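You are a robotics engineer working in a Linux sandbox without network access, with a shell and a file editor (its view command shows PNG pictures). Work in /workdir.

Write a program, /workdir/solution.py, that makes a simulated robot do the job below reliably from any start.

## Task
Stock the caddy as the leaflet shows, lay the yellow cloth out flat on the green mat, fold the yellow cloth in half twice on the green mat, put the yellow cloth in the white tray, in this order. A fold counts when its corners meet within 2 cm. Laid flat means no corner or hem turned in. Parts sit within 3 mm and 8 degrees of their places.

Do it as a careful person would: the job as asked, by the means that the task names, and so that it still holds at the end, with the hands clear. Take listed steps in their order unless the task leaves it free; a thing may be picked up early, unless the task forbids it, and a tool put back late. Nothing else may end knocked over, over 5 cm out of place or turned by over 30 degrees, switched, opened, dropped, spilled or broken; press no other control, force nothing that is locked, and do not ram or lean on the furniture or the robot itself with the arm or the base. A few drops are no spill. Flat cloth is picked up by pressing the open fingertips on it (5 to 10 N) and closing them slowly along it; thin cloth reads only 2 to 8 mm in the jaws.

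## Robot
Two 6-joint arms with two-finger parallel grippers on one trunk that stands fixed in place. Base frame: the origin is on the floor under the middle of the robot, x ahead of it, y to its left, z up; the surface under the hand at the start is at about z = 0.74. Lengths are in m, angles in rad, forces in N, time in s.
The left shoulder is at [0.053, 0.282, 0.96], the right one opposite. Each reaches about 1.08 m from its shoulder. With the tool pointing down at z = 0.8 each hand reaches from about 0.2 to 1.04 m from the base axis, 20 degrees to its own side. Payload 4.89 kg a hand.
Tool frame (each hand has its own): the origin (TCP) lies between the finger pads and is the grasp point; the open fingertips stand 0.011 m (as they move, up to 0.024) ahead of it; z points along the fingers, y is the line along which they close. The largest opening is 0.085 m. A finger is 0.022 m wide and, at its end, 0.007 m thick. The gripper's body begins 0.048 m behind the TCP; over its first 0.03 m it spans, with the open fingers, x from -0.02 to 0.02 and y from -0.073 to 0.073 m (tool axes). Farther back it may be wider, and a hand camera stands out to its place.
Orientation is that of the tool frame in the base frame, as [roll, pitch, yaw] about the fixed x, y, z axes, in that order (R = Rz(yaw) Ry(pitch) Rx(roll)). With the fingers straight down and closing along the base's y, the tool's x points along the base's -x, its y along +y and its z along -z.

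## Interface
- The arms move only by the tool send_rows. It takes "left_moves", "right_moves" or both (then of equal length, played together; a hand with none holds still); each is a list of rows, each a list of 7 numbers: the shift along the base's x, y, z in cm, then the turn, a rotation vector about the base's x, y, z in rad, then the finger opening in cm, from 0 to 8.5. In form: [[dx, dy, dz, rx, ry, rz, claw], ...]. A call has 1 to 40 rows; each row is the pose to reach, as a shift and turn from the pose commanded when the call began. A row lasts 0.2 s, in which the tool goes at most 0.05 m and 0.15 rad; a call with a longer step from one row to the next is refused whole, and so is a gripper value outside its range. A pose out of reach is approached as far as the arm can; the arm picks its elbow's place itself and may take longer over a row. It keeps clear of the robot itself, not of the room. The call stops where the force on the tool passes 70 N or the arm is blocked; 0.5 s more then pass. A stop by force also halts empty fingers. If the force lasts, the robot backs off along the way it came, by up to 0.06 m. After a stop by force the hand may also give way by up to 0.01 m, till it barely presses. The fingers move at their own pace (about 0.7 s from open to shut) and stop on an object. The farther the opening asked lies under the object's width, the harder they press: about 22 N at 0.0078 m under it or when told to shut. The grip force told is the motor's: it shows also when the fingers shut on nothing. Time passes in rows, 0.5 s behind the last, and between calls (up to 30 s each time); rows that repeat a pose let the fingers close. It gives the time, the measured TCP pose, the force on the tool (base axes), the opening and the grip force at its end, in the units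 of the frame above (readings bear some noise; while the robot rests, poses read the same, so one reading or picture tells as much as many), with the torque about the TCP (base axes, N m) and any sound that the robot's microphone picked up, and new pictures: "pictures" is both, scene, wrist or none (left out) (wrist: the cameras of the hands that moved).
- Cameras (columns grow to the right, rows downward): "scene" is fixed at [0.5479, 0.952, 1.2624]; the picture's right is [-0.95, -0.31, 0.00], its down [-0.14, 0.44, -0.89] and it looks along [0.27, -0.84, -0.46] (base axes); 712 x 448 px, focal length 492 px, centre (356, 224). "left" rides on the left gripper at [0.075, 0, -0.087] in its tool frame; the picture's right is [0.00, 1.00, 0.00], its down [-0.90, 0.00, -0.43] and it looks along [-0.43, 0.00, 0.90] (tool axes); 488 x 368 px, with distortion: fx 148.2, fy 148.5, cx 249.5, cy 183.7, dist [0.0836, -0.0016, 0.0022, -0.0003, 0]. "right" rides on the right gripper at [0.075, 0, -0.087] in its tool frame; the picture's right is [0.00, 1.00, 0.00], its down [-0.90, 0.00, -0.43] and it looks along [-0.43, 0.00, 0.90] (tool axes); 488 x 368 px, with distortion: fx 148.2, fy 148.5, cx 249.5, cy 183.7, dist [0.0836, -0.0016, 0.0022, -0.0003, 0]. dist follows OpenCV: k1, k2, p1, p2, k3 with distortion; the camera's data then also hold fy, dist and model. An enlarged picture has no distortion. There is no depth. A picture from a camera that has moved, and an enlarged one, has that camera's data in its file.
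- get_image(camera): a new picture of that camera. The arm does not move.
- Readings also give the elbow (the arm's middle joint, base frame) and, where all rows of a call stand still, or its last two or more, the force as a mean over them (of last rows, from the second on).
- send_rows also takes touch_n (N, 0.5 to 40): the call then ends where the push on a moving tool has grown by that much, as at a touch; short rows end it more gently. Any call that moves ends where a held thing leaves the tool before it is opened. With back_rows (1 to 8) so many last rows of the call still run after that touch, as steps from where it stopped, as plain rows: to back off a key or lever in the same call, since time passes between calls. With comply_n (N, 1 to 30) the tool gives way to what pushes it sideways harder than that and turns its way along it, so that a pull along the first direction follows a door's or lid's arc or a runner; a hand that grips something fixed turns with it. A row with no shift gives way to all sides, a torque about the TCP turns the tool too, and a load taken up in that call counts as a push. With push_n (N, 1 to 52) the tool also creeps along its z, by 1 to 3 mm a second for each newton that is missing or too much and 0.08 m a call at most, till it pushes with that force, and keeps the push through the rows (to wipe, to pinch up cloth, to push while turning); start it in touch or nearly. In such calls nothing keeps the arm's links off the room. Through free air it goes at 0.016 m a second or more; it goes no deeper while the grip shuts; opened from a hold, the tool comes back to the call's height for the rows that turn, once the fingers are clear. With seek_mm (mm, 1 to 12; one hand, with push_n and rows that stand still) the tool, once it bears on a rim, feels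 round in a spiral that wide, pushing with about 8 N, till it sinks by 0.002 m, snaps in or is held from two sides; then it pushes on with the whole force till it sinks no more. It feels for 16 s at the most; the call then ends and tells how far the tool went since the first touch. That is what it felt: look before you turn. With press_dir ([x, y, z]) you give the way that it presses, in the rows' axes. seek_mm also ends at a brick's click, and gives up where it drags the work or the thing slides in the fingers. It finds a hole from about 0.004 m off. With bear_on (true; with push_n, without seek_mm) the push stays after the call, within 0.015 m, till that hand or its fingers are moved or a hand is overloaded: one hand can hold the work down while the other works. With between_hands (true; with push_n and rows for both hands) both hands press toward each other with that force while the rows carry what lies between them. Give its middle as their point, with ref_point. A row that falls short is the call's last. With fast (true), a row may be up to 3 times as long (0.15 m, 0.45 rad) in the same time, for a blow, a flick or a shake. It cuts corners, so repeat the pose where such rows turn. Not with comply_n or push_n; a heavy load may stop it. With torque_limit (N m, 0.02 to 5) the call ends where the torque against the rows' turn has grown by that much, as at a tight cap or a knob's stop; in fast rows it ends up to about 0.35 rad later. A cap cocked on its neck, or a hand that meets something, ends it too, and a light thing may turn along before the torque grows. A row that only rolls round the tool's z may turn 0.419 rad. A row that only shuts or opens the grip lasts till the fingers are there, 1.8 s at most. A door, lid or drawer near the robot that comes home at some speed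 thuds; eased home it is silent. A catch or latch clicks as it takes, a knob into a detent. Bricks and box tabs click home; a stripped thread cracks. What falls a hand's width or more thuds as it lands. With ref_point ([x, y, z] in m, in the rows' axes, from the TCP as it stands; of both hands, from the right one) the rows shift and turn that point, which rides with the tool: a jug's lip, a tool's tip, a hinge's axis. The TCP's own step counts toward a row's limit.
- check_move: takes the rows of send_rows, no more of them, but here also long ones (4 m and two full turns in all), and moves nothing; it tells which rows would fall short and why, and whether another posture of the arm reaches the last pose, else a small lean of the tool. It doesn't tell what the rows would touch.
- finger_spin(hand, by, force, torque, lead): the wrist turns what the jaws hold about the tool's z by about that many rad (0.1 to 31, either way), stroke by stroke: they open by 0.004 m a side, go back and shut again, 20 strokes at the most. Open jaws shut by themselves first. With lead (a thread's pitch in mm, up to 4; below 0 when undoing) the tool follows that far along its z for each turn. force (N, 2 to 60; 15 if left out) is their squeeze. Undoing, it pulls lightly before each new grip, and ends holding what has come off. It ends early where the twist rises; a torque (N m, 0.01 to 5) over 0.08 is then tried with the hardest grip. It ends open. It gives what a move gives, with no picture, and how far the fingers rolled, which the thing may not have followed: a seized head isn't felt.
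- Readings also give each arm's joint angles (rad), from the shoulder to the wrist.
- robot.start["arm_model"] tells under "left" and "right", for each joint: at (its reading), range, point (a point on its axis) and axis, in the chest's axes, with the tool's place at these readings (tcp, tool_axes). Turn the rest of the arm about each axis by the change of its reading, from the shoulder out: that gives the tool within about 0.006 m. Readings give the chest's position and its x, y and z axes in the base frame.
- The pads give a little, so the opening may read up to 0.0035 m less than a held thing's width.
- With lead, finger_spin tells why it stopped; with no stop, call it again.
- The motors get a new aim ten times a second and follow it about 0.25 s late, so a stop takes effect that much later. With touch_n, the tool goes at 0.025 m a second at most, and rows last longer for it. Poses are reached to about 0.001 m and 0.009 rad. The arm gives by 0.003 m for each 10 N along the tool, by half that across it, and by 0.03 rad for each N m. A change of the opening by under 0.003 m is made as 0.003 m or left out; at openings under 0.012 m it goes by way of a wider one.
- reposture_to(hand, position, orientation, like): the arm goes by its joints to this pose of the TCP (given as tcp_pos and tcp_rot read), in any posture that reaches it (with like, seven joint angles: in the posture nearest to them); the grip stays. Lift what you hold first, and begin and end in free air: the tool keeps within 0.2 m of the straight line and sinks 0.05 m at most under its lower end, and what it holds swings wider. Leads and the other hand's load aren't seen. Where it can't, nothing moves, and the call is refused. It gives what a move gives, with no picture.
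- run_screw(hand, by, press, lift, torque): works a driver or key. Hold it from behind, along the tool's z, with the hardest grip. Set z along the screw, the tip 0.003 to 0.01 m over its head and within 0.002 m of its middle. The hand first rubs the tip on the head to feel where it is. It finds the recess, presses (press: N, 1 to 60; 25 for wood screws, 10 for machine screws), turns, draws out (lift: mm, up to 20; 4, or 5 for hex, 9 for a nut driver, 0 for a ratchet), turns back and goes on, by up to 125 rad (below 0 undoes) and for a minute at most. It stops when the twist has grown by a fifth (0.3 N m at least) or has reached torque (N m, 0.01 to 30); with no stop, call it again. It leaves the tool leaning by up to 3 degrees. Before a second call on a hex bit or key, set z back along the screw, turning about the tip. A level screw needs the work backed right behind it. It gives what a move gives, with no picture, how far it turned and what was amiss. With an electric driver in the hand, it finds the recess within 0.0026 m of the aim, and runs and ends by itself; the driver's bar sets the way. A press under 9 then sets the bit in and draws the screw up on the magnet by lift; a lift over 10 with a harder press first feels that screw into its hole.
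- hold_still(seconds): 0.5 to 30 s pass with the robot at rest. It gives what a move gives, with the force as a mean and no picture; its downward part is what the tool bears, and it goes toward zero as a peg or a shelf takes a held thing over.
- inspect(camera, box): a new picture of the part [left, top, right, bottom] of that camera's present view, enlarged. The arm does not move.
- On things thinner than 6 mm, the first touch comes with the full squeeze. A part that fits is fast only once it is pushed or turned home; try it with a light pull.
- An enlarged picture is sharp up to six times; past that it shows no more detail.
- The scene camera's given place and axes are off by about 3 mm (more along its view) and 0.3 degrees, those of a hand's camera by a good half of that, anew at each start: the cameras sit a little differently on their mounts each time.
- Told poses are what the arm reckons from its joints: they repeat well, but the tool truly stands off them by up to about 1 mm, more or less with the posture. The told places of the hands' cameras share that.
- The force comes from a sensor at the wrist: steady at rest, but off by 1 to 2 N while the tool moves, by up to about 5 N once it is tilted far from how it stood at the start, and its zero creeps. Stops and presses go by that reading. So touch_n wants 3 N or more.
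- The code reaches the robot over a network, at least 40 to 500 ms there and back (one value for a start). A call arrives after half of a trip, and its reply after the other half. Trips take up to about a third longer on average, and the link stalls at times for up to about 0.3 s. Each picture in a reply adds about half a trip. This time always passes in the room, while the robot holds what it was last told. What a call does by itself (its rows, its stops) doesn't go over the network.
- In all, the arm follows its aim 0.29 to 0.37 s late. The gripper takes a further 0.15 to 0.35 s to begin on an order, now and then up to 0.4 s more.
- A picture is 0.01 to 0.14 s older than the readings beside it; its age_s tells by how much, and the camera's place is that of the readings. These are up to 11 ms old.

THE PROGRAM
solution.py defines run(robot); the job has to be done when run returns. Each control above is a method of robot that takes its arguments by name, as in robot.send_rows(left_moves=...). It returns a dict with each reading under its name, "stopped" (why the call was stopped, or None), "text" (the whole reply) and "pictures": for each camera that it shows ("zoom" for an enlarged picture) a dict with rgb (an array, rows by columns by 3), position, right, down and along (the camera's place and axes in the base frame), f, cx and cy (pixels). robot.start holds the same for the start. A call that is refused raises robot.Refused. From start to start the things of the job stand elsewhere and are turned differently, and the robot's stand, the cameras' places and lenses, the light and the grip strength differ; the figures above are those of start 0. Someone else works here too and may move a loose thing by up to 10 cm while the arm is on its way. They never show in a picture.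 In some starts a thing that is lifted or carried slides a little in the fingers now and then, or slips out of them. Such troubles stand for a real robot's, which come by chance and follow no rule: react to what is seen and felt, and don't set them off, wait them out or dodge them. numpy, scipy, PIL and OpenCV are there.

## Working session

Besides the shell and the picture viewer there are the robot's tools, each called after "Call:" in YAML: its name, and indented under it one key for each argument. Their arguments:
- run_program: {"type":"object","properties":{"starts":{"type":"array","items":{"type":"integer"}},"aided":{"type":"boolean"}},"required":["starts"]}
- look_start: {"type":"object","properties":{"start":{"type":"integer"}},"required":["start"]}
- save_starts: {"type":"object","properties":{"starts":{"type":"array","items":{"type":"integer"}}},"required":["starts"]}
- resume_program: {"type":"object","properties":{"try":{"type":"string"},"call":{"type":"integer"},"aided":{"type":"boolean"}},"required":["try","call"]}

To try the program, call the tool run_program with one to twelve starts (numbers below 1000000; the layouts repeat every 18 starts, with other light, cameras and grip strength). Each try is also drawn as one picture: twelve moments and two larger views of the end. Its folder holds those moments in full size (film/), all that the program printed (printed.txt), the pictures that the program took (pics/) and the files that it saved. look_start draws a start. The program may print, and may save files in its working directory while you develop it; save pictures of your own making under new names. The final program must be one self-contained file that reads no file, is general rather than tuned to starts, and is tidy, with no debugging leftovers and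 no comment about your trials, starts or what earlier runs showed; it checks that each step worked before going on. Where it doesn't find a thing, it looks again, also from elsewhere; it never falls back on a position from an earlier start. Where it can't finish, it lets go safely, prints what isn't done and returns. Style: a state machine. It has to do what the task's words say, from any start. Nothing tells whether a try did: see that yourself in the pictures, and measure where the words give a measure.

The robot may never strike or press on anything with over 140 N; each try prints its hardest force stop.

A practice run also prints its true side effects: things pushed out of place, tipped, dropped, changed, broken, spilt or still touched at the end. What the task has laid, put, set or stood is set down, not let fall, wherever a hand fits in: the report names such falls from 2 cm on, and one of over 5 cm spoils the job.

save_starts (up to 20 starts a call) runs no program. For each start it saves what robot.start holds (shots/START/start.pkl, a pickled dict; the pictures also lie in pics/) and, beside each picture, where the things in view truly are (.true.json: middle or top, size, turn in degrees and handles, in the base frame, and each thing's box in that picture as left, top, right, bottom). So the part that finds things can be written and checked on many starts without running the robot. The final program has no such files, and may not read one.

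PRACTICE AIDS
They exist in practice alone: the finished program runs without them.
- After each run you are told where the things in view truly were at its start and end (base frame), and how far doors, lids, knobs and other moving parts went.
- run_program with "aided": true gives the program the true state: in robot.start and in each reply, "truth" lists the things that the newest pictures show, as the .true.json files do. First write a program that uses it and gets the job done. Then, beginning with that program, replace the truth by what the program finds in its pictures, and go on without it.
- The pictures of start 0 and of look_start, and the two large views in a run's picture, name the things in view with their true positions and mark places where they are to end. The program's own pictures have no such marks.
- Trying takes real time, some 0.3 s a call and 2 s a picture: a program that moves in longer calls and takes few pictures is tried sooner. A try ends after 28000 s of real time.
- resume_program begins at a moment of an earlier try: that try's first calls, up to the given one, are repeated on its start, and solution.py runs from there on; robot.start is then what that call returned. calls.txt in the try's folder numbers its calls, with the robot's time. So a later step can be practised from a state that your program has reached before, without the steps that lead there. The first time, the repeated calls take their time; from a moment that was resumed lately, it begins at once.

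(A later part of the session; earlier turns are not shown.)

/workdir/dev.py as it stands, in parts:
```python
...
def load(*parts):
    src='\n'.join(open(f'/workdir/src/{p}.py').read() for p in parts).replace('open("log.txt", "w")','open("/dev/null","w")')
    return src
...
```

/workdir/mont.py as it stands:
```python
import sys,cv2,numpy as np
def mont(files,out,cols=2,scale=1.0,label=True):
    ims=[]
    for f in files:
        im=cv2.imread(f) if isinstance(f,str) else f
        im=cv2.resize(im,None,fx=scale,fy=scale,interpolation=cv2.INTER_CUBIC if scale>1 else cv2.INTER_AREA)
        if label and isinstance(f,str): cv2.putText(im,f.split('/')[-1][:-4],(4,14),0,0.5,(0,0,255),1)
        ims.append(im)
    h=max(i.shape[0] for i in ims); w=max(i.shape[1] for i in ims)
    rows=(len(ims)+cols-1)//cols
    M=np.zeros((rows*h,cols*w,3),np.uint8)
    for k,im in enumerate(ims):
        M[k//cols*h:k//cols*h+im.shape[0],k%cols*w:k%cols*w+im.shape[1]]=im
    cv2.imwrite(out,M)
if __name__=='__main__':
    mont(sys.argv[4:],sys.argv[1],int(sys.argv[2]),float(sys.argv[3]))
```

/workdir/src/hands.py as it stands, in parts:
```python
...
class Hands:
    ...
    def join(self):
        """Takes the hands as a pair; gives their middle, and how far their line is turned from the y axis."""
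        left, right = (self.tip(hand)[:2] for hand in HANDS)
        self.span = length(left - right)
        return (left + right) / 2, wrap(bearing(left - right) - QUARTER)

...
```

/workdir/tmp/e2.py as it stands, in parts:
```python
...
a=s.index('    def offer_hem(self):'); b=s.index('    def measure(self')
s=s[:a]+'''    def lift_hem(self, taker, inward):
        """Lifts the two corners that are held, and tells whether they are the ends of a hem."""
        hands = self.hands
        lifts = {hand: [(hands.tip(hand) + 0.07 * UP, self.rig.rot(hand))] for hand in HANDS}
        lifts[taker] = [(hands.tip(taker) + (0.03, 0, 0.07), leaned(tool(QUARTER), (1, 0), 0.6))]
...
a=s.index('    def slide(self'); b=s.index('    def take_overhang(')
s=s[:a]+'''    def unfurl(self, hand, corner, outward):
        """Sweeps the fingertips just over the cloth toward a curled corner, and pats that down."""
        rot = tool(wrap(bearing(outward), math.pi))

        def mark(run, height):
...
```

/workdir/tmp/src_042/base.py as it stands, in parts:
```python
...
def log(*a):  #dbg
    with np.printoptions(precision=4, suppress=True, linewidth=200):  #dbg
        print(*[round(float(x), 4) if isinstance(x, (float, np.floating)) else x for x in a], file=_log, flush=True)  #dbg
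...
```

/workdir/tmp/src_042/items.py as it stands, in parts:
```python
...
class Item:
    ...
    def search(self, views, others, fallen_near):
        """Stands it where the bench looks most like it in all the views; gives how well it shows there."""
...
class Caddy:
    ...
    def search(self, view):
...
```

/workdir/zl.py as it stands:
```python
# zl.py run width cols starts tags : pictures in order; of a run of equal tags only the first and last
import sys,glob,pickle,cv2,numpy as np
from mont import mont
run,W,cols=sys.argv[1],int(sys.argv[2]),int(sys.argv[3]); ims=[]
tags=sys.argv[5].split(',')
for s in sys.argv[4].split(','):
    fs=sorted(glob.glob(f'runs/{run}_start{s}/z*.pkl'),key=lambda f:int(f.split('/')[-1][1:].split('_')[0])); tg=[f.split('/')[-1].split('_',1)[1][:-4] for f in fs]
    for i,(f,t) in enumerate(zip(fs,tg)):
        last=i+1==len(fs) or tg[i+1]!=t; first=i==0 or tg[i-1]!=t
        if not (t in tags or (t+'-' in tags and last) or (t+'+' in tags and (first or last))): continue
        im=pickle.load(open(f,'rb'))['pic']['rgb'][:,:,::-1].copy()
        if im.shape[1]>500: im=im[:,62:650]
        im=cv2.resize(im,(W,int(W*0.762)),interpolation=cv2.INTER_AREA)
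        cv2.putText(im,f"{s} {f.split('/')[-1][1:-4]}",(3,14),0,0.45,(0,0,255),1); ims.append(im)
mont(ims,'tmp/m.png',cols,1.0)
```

View /workdir/tmp/m.png

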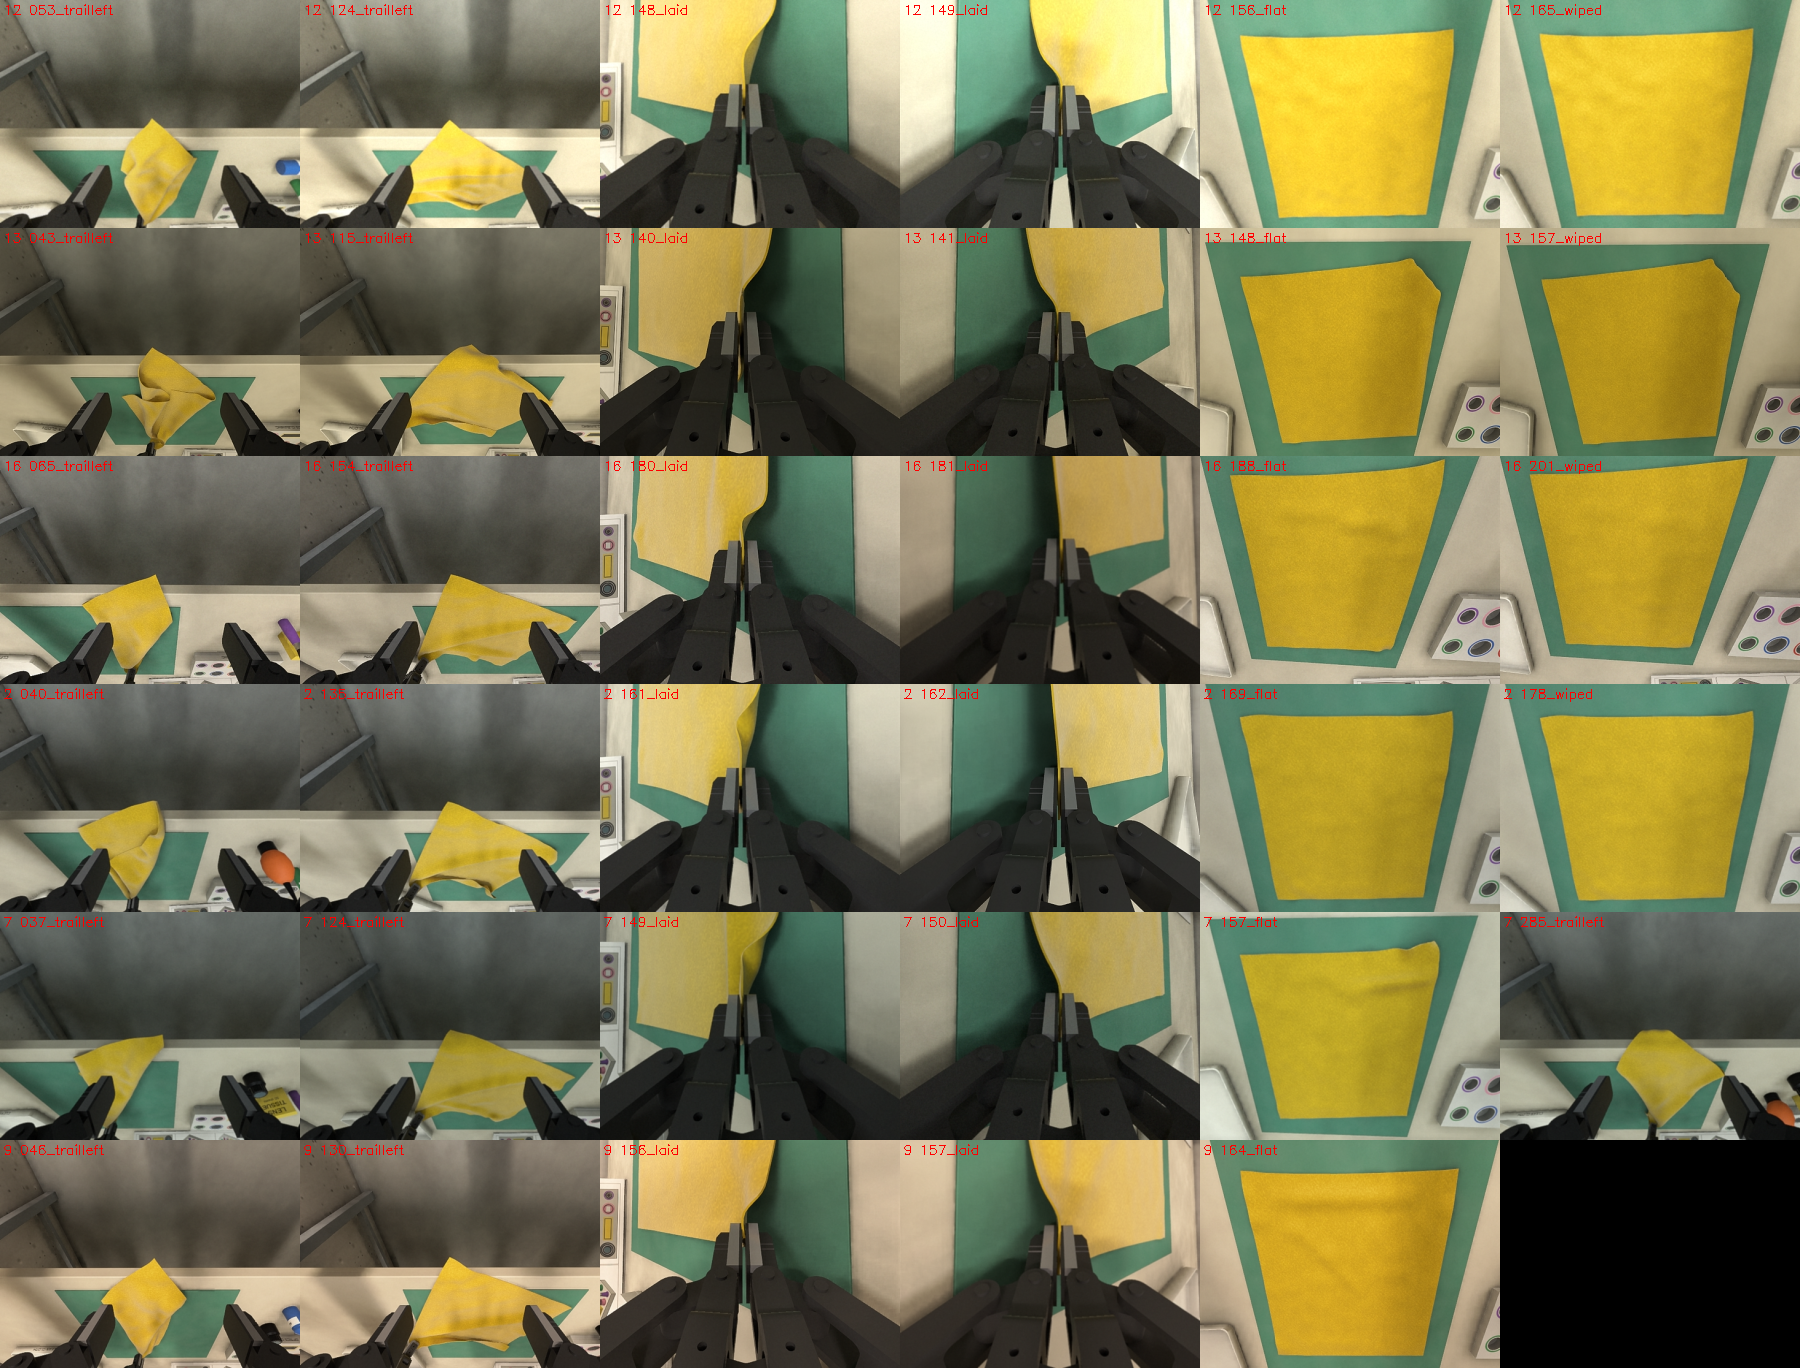

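```bash
cd /workdir && python3 zl.py 043 300 6 10,5 heap,trailleft-,trailright-,fail,hangright,hangCP
```

```text
(no output)
```

View /workdir/tmp/m.png

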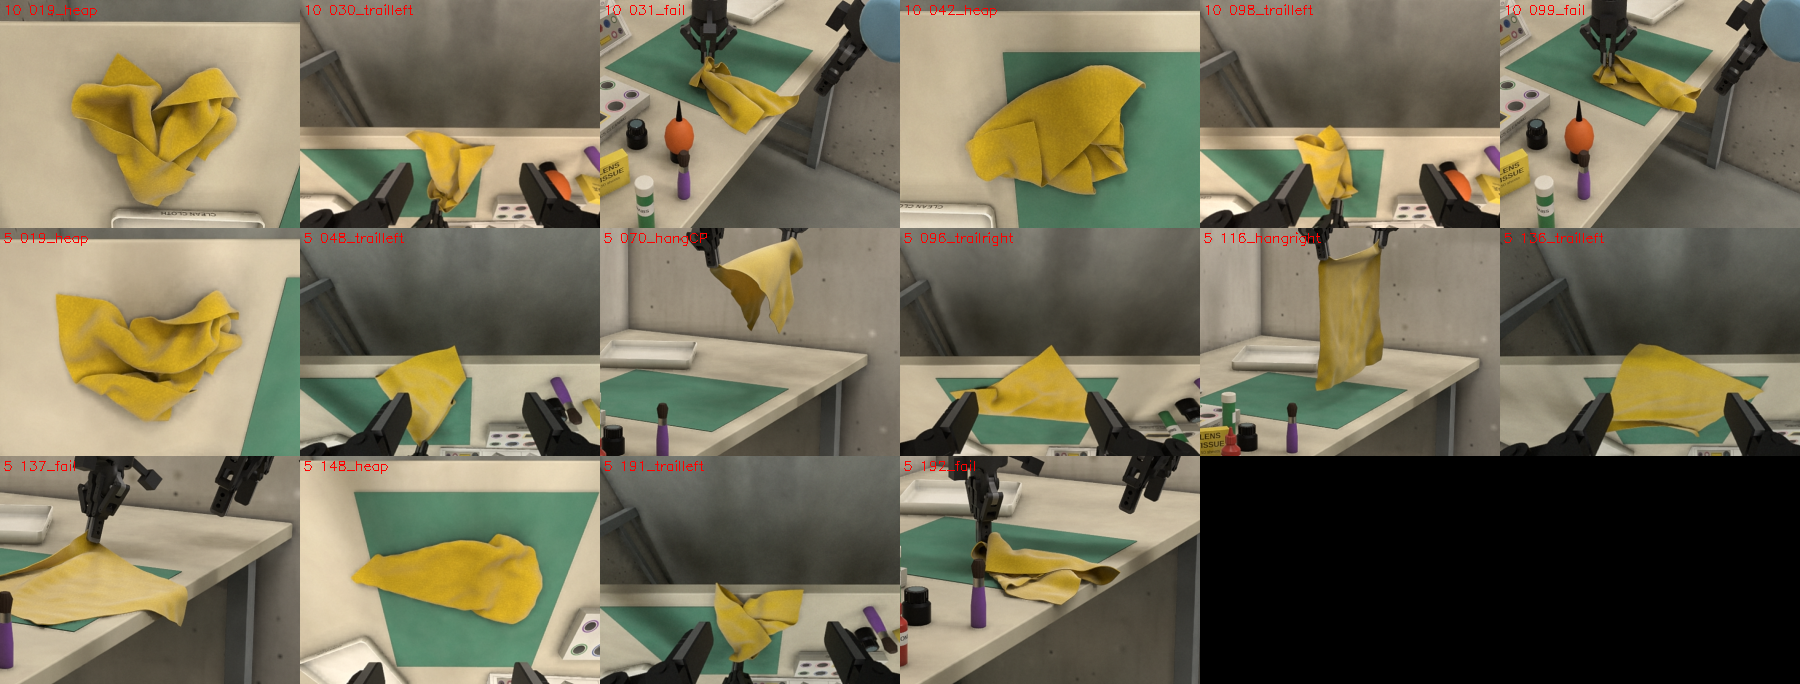

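```bash
cd /workdir && for s in 13 7 2 16 9; do echo == $s; grep -B3 "^SEE" runs/043_start$s/log.txt | grep -E "^   cloth|^SEE" | sed -E 's/\[\[.*\]\]//' | cut -c1-90; done; python3 - <<'E'
import pickle,glob
f=sorted(glob.glob('runs/043_start13/z*flat.pkl'))[0]
for t in pickle.load(open(f,'rb'))['truth']:
    if 'cloth' in t['name']: print(t)
E
```

```text
== 13
   cloth [260, 261, 297, 298, 362, 422]  0.99 0.753
SEE flat true in [14. -1. 43. -1.] z [0. 0. 0. 0.] 0.753 Sheet([0.855 0.047] L[296. 294. 2
   cloth [260, 260, 297, 298, 362, 421]  1.0 0.748
SEE wiped true in [14. -1. 43. -1.] z [0. 0. 0. 0.] 0.748 Sheet([0.854 0.047] L[295. 297. 
   cloth [253, 259, 288, 296, 360, 410]  0.99 0.752
SEE dog0 true in [16.  4. 44.  5.] z [0. 0. 0. 0.] 0.752 Sheet([0.845 0.056] L[294. 296. 3
   cloth [254, 258, 289, 296, 361, 411]  0.99 0.751
SEE dog1 true in [15.  3. 43.  5.] z [0. 0. 0. 0.] 0.751 Sheet([0.844 0.056] L[293. 297. 3
   cloth [254, 258, 289, 296, 361, 411]  0.99 0.751
SEE end true in [15.  3. 43.  5.] z [0. 0. 0. 0.] 0.751 Sheet([0.844 0.056] L[293. 297. 29
== 7
   cloth [283, 291, 296, 297, 406, 419]  0.99 0.753
SEE flat true in [ 4. -1. 10.  1.] z [0. 3. 0. 0.] 0.753 Sheet([ 0.86  -0.011] L[297. 283.
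   cloth [268, 280, 286, 290, 389, 406]  0.98 0.759
SEE dog0 true in [10.  4. 20.  9.] z [0. 1. 0. 0.] 0.759 Sheet([ 0.847 -0.005] L[287. 299.
   cloth [263, 276, 290, 292, 384, 407]  0.99 0.753
SEE dog1 true in [10.  4. 25.  8.] z [0. 2. 0. 0.] 0.753 Sheet([0.822 0.018] L[289. 283. 2
   cloth [263, 272, 290, 291, 381, 407]  1.0 0.753
SEE end true in [11.  5. 28.  7.] z [ 0.  2.  1. -2.] 0.753 Sheet([0.811 0.038] L[287. 259
== 2
   cloth [289, 294, 295, 295, 413, 417]  0.98 0.747
SEE flat true in [3. 0. 4. 2.] z [0. 0. 0. 1.] 0.747 Sheet([ 0.813 -0.017] L[294. 291. 295
   cloth [289, 294, 295, 296, 413, 417]  0.98 0.747
SEE wiped true in [3. 0. 4. 2.] z [0. 0. 0. 1.] 0.747 Sheet([ 0.814 -0.018] L[294. 291. 29
   cloth [268, 278, 287, 295, 387, 410]  1.0 0.757
SEE dog0 true in [10.  2. 23.  8.] z [0. 0. 0. 0.] 0.757 Sheet([ 0.807 -0.014] L[292. 295.
   cloth [260, 268, 291, 295, 378, 408]  0.98 0.752
SEE dog1 true in [10.  3. 31.  7.] z [0. 0. 0. 0.] 0.752 Sheet([0.778 0.014] L[294. 290. 2
   cloth [263, 270, 291, 294, 380, 409]  0.99 0.751
SEE end true in [10.  3. 29.  6.] z [ 0. -2.  0. -2.] 0.751 Sheet([0.76  0.031] L[290. 293
== 16
   cloth [288, 292, 295, 297, 413, 416]  1.0 0.75
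SEE flat true in [2. 1. 4. 2.] z [0. 0. 4. 0.] 0.75 Sheet([ 0.866 -0.061] L[296. 293. 297.
   cloth [295, 296, 297, 297, 418, 420]  1.0 0.747
SEE wiped true in [ 0. -1.  1. -0.] z [0. 0. 4. 0.] 0.747 Sheet([ 0.865 -0.06 ] L[297. 298
   cloth [273, 274, 290, 294, 391, 408]  0.99 0.762
SEE dog0 true in [ 7.  5. 21.  7.] z [0. 0. 0. 0.] 0.762 Sheet([ 0.856 -0.053] L[295. 292.
   cloth [274, 279, 292, 295, 395, 411]  1.0 0.758
SEE dog1 true in [ 6.  3. 19.  6.] z [0. 0. 0. 0.] 0.758 Sheet([ 0.848 -0.029] L[296. 273.
   cloth [274, 281, 292, 297, 395, 414]  1.0 0.758
SEE end true in [ 6.  1. 18.  5.] z [0. 0. 0. 0.] 0.758 Sheet([ 0.846 -0.028] L[298. 276. 
== 9
   cloth [292, 296, 298, 299, 417, 421]  1.0 0.748
SEE flat true in [ 0. -2.  2.  1.] z [0. 0. 3. 0.] 0.748 Sheet([0.867 0.026] L[296. 295. 2
   cloth [277, 287, 290, 298, 405, 409]  1.0 0.755
SEE dog0 true in [ 4.  1. 10.  9.] z [0. 0. 0. 0.] 0.755 Sheet([0.862 0.03 ] L[295. 297. 2
   cloth [278, 288, 292, 298, 405, 412]  1.0 0.755
SEE dog1 true in [ 3.  1. 12.  6.] z [0. 0. 0. 0.] 0.755 Sheet([0.837 0.056] L[295. 293. 2
   cloth [280, 288, 291, 298, 406, 412]  1.0 0.751
SEE end true in [ 3.  1. 10.  6.] z [ 0.  0. -2.  0.] 0.751 Sheet([0.82  0.073] L[295. 293
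{'name': 'yellow cloth', 'centre': [0.855, 0.047, 0.743], 'corners': [[0.99, 0.208, 0.743], [0.724, 0.17, 0.751], [0.718, -0.114, 0.743], [1.014, -0.089, 0.743]], 'top_z': 0.753, 'own_corners': [[0.99, 0.208, 0.743], [1.014, -0.089, 0.743], [0.718, -0.114, 0.743], [0.738, 0.146, 0.743]], 'lies_open': 0.99}
```

```bash
cd /workdir && python3 zl.py 043 400 4 13 heap,hangCP,trailright-,hangright,trailleft-,under,grip,hangleft
```

```text
(no output)
```

View /workdir/tmp/m.png

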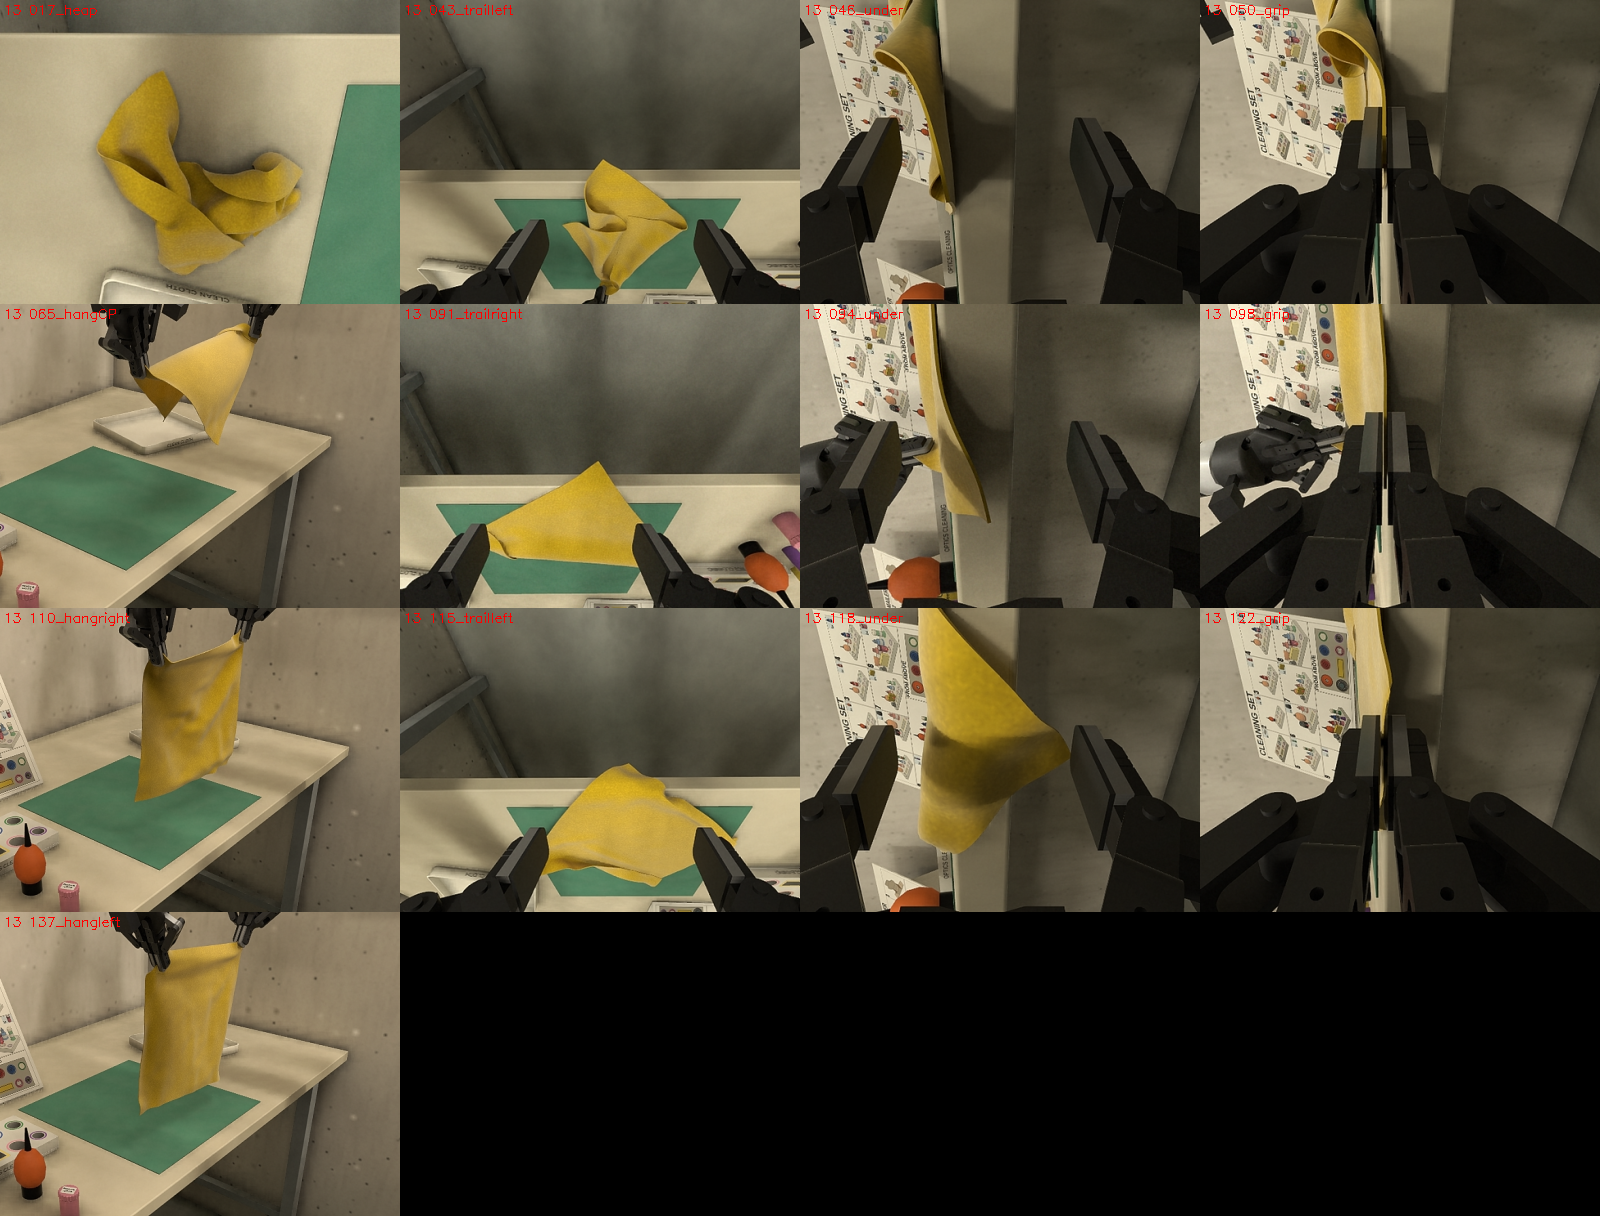

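```bash
cd /workdir && python3 - <<'E'
import glob,re
for run in ('037','041','042','043'):
  for d in sorted(glob.glob(f'runs/{run}_start*')):
    out=[]
    for l in open(d+'/log.txt'):
        if l.startswith('HEM '): out.append('\n     H%.1f'%float(l.split()[1]))
        elif l.startswith('PINCH') and out and 'H' in out[-1]: out.append('w'+re.search(r'0\.\d+',l)[0][3:])
        elif l.startswith('CORNER'): m=re.search(r'a(\d+) b([\d.]+).*\) ([\d.]+)',l); out.append(f'a{m[1]}/{float(m[3])*100:.0f}')
        elif l.startswith('EDGE'): out.append('T')
        elif l.startswith('FAIL') and out: out.append('F:'+l.split()[1]+':'+l.split()[-1])
        elif l.startswith('STATE fold_once'): out.append('FLAT')
    print(d[5:],' '.join(out))
E
```

```text
037_start0 
     H-0.1 w024 a103/33 T a73/25 T F:align_hem:straight 
     H0.5 w024 a76/36 T a84/28 T F:align_hem:straight 
     H0.3 w024 a76/35 T a79/29 T F:align_hem:should
037_start11 
     H1.1 w024 a84/35 T a79/27 T F:offer_hem:hem 
     H3.0 w024 a97/27 a110/27 a78/24 a82/28 a76/26 F:first_corner:open 
     H0.7 w024 a77/38 T a82/26 T F:align_hem:straight
037_start14 
     H1.2 w024 a83/34 T a75/28 T T FLAT T
037_start2 
     H1.7 w032 a94/33 T a96/25 T F:offer_hem:hem 
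     H-0.6 w026 a80/34 a74/35 T a79/29 T T F:check_flat:should 
     H-0.9 w026 a91/33 F:first_corner:short
037_start3 
     H0.1 w024 a97/32 T a76/26 T F:align_hem:straight 
     H0.1 w024 a86/35 T a85/29 T T F:lay_out:cloth 
     H0.2 w024 F:first_corner:short
037_start4 
     H0.8 w024 a66/34 a57/32 a105/27 a85/32 T a83/28 T T FLAT T
037_start6 
     H-0.1 w023 a92/34 T a81/27 T T FLAT T
037_start7 
     H0.9 w026 a94/33 T a84/27 T F:align_hem:straight 
     H0.6 w026 a77/35 T a83/28 T T F:check_flat:should 
     H-2.0 w026 a126/34 a127/34 a98/34 T a83/25 T F:align_hem:straight
041_start1 
     H1.5 w03 a86/35 T a77/29 T T FLAT T
041_start10 
     H2.4 w039 a67/24 a55/25 a78/21 F:first_corner:bunched 
     H4.2 w057 F:first_corner:show 
     H2.9 w021 a92/33 T a76/26 T F:align_hem:straight 
     H0.7 w023 a80/36 T a97/29 T T F:check_flat:in 
     H-15.8 w023 a92/35 T a76/26 T F:align_hem:straight
041_start12 
041_start13 
     H3.7 w029 a64/34 a80/37 T a76/30 T T F:check_flat:in F:recover:one F:recover:one F:recover:one F:recover:one F:recover:one F:recover:one
041_start15 
     H0.8 w024 a88/33 T a80/28 T T FLAT T
041_start16 
     H0.1 w117 a95/31 T a82/29 T T F:check_flat:in 
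     H-14.7 w024 a79/34 T a79/28 T T F:check_flat:in 
     H-14.9 w024 a72/35 T a85/27 F:second_corner:open 
     H2.3 w024 a79/34 F:first_corner:short 
     H3.9 w027 a84/31 T a83/24 T F:offer_hem:hem
041_start2 
     H1.0 w032 a90/32 T a82/26 T F:offer_hem:hem 
     H4.4 w026 a81/34 T a71/26 T T F:check_flat:in 
     H-21.9 w026 a75/34 T a92/29 T T FLAT F:fold_once:one 
     H-0.8 w026 a68/33 a38/35 a84/32 T a86/26 T T FLAT F:fold_once:one 
     H-0.6 w026 a26/37 a32/36 a26/35 a144/30 a71/32 T a81/26 T F:align_hem:should
041_start4 
     H0.7 w096 a97/34 T a74/28 T T FLAT T
041_start5 
     H1.2 w023 a86/34 T a69/29 T T F:check_flat:in 
     H-15.2 w023 a79/34 T a80/30 T T FLAT T
041_start7 
     H1.1 w026 a76/34 T a76/26 T T F:check_flat:in 
     H-14.4 w026 a56/34 a28/37 a62/32 a73/33 T a111/14 F:second_corner:bunched 
     H0.4 w032 a84/24 a46/25 a68/24 a36/23 F:first_corner:bunched 
     H8.3 w019 a89/32 T a81/28 T T F:check_flat:should 
     H0.2 w026 a83/35 a80/36 a77/33 T a81/25 T F:align_hem:should
041_start8 
     H-0.4 w025 a84/34 T a75/29 T T FLAT T
041_start9 
     H1.2 w026 a76/31 T a83/26 T F:align_hem:should 
     H-0.9 w023 a61/36 a72/37 a37/34 a59/34 a55/31 F:first_corner:open 
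     H2.4 w02 a75/27 a77/28 a74/28 a75/32 T a83/28 T F:align_hem:straight F:recover:one F:recover:one F:recover:one F:recover:one
042_start10 
     H2.7 w031 a118/25 a66/31 T a77/28 T T F:check_flat:short F:recover:one F:recover:one F:recover:one
042_start12 
     H2.7 w027 a79/32 T a76/27 T T F:check_flat:short 
     H-0.3 F:pick_up:one
042_start13 
     H3.8 w029 a102/34 T a75/29 T T F:lay_out:cloth 
     H1.0 w015 F:pick_up:ridge
042_start16 
     H0.0 w111 a151/29 a85/33 T a77/29 T T F:check_flat:short 
     H1.6 w024 F:first_corner:one
042_start2 
     H1.8 w032 a114/32 T a128/23 F:second_corner:open 
     H-0.4 w029 a86/33 T a73/23 T F:offer_hem:hem
042_start5 
     H1.0 w023 a86/34 T F:first_corner:cloth 
     H2.0 w023 a75/31 T a78/28 T F:align_hem:straight
042_start7 
     H0.8 w026 a85/35 T a70/29 T T F:check_flat:show F:pick_up:show
042_start9 
     H1.0 w023 a77/34 T F:second_corner:hand 
     H4.6 w023 a86/34 T a67/26 T F:align_hem:straight
043_start10 
     H2.3 w036 a78/21 F:first_corner:bunched 
     H0.8 w099 a112/27 a97/26 a88/28 a70/23 F:first_corner:bunched
043_start12 
     H2.9 w027 a77/33 T a74/26 T a66/28 T
043_start13 
     H3.8 w029 a85/35 T a75/29 T a110/26 T
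043_start16 
     H-0.3 w117 a63/32 a82/33 T a77/29 T a92/28 T
043_start2 
     H0.8 w032 a87/34 T a86/27 T a88/28 T
043_start5 
     H1.0 w023 a86/35 T a73/30 T a58/10 F:third_corner:bunched 
     H4.9 w02 a64/26 a57/25 a81/26 a62/22 F:first_corner:bunched
043_start7 
     H1.2 w026 a80/33 T a74/28 T a98/27 T F:check_flat:sheet 
     H0.5 w019 a142/34 a138/33 a121/18 F:first_corner:bunched
043_start9 
     H1.1 w023 a80/34 T a77/28 T a77/28 T
```

```bash
cd /workdir && python3 - <<'E'
import glob,re
for run in ('041','042','043'):
  for d in sorted(glob.glob(f'runs/{run}_start*')):
    out=[]
    for l in open(d+'/log.txt'):
        if l.startswith('HEM '): out.append('|')
        elif l.startswith('EDGE'): out.append('/'.join(str(round(float(x)*1e4)) for x in re.findall(r"': (0\.\d+)",l)))
        elif l.startswith('FAIL') and out: out.append('F:'+l.split()[1][:7]+':'+l.split()[-1])
        elif l.startswith('STATE fold_once'): out.append('FLAT')
    print(d[5:],' '.join(out)[:230])
E
```

```text
041_start1 | 15 15 15/15 FLAT 22/22
041_start10 | F:first_c:bunched | F:first_c:show | 16 21 F:align_h:straight | 21 16 104/21 F:check_f:in | 16 21 F:align_h:straight
041_start12 
041_start13 | 15 15 15/15 F:check_f:in F:recover:one F:recover:one F:recover:one F:recover:one F:recover:one F:recover:one
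041_start15 | 15 15 15/15 FLAT 24/24
041_start16 | 15 15 21/15 F:check_f:in | 21 15 87/15 F:check_f:in | 21 F:second_:open | F:first_c:short | 87 15 F:offer_h:hem
041_start2 | 16 16 F:offer_h:hem | 19 16 19/19 F:check_f:in | 16 16 16/16 FLAT F:fold_on:one | 16 16 19/16 FLAT F:fold_on:one | 19 16 F:align_h:should
041_start4 | 16 16 19/19 FLAT 24/24
041_start5 | 17 17 17/23 F:check_f:in | 17 17 17/17 FLAT 23/23
041_start7 | 16 16 26/19 F:check_f:in | 35 F:second_:bunched | F:first_c:bunched | 16 16 19/29 F:check_f:should | 16 16 F:align_h:should
041_start8 | 15 15 19/19 FLAT 25/25
041_start9 | 17 17 F:align_h:should | F:first_c:open | 17 20 F:align_h:straight F:recover:one F:recover:one F:recover:one F:recover:one
042_start10 | 16 16 16/29 F:check_f:short F:recover:one F:recover:one F:recover:one
042_start12 | 15 20 15/20 F:check_f:short | F:pick_up:one
042_start13 | 20 15 20/0 F:lay_out:cloth | F:pick_up:ridge
042_start16 | 15 21 21/21 F:check_f:short | F:first_c:one
042_start2 | 16 F:second_:open | 26 16 F:offer_h:hem
042_start5 | 3 F:first_c:cloth | 13 17 F:align_h:straight
042_start7 | 16 16 16/26 F:check_f:show F:pick_up:show
042_start9 | 17 F:second_:hand | 17 17 F:align_h:straight
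043_start10 | F:first_c:bunched | F:first_c:bunched
043_start12 | 15 20 15
043_start13 | 15 20 29
043_start16 | 21 21 21
043_start2 | 19 19 19
043_start5 | 17 17 F:third_c:bunched | F:first_c:bunched
043_start7 | 16 16 19 F:check_f:sheet | F:first_c:bunched
043_start9 | 17 20 17
```

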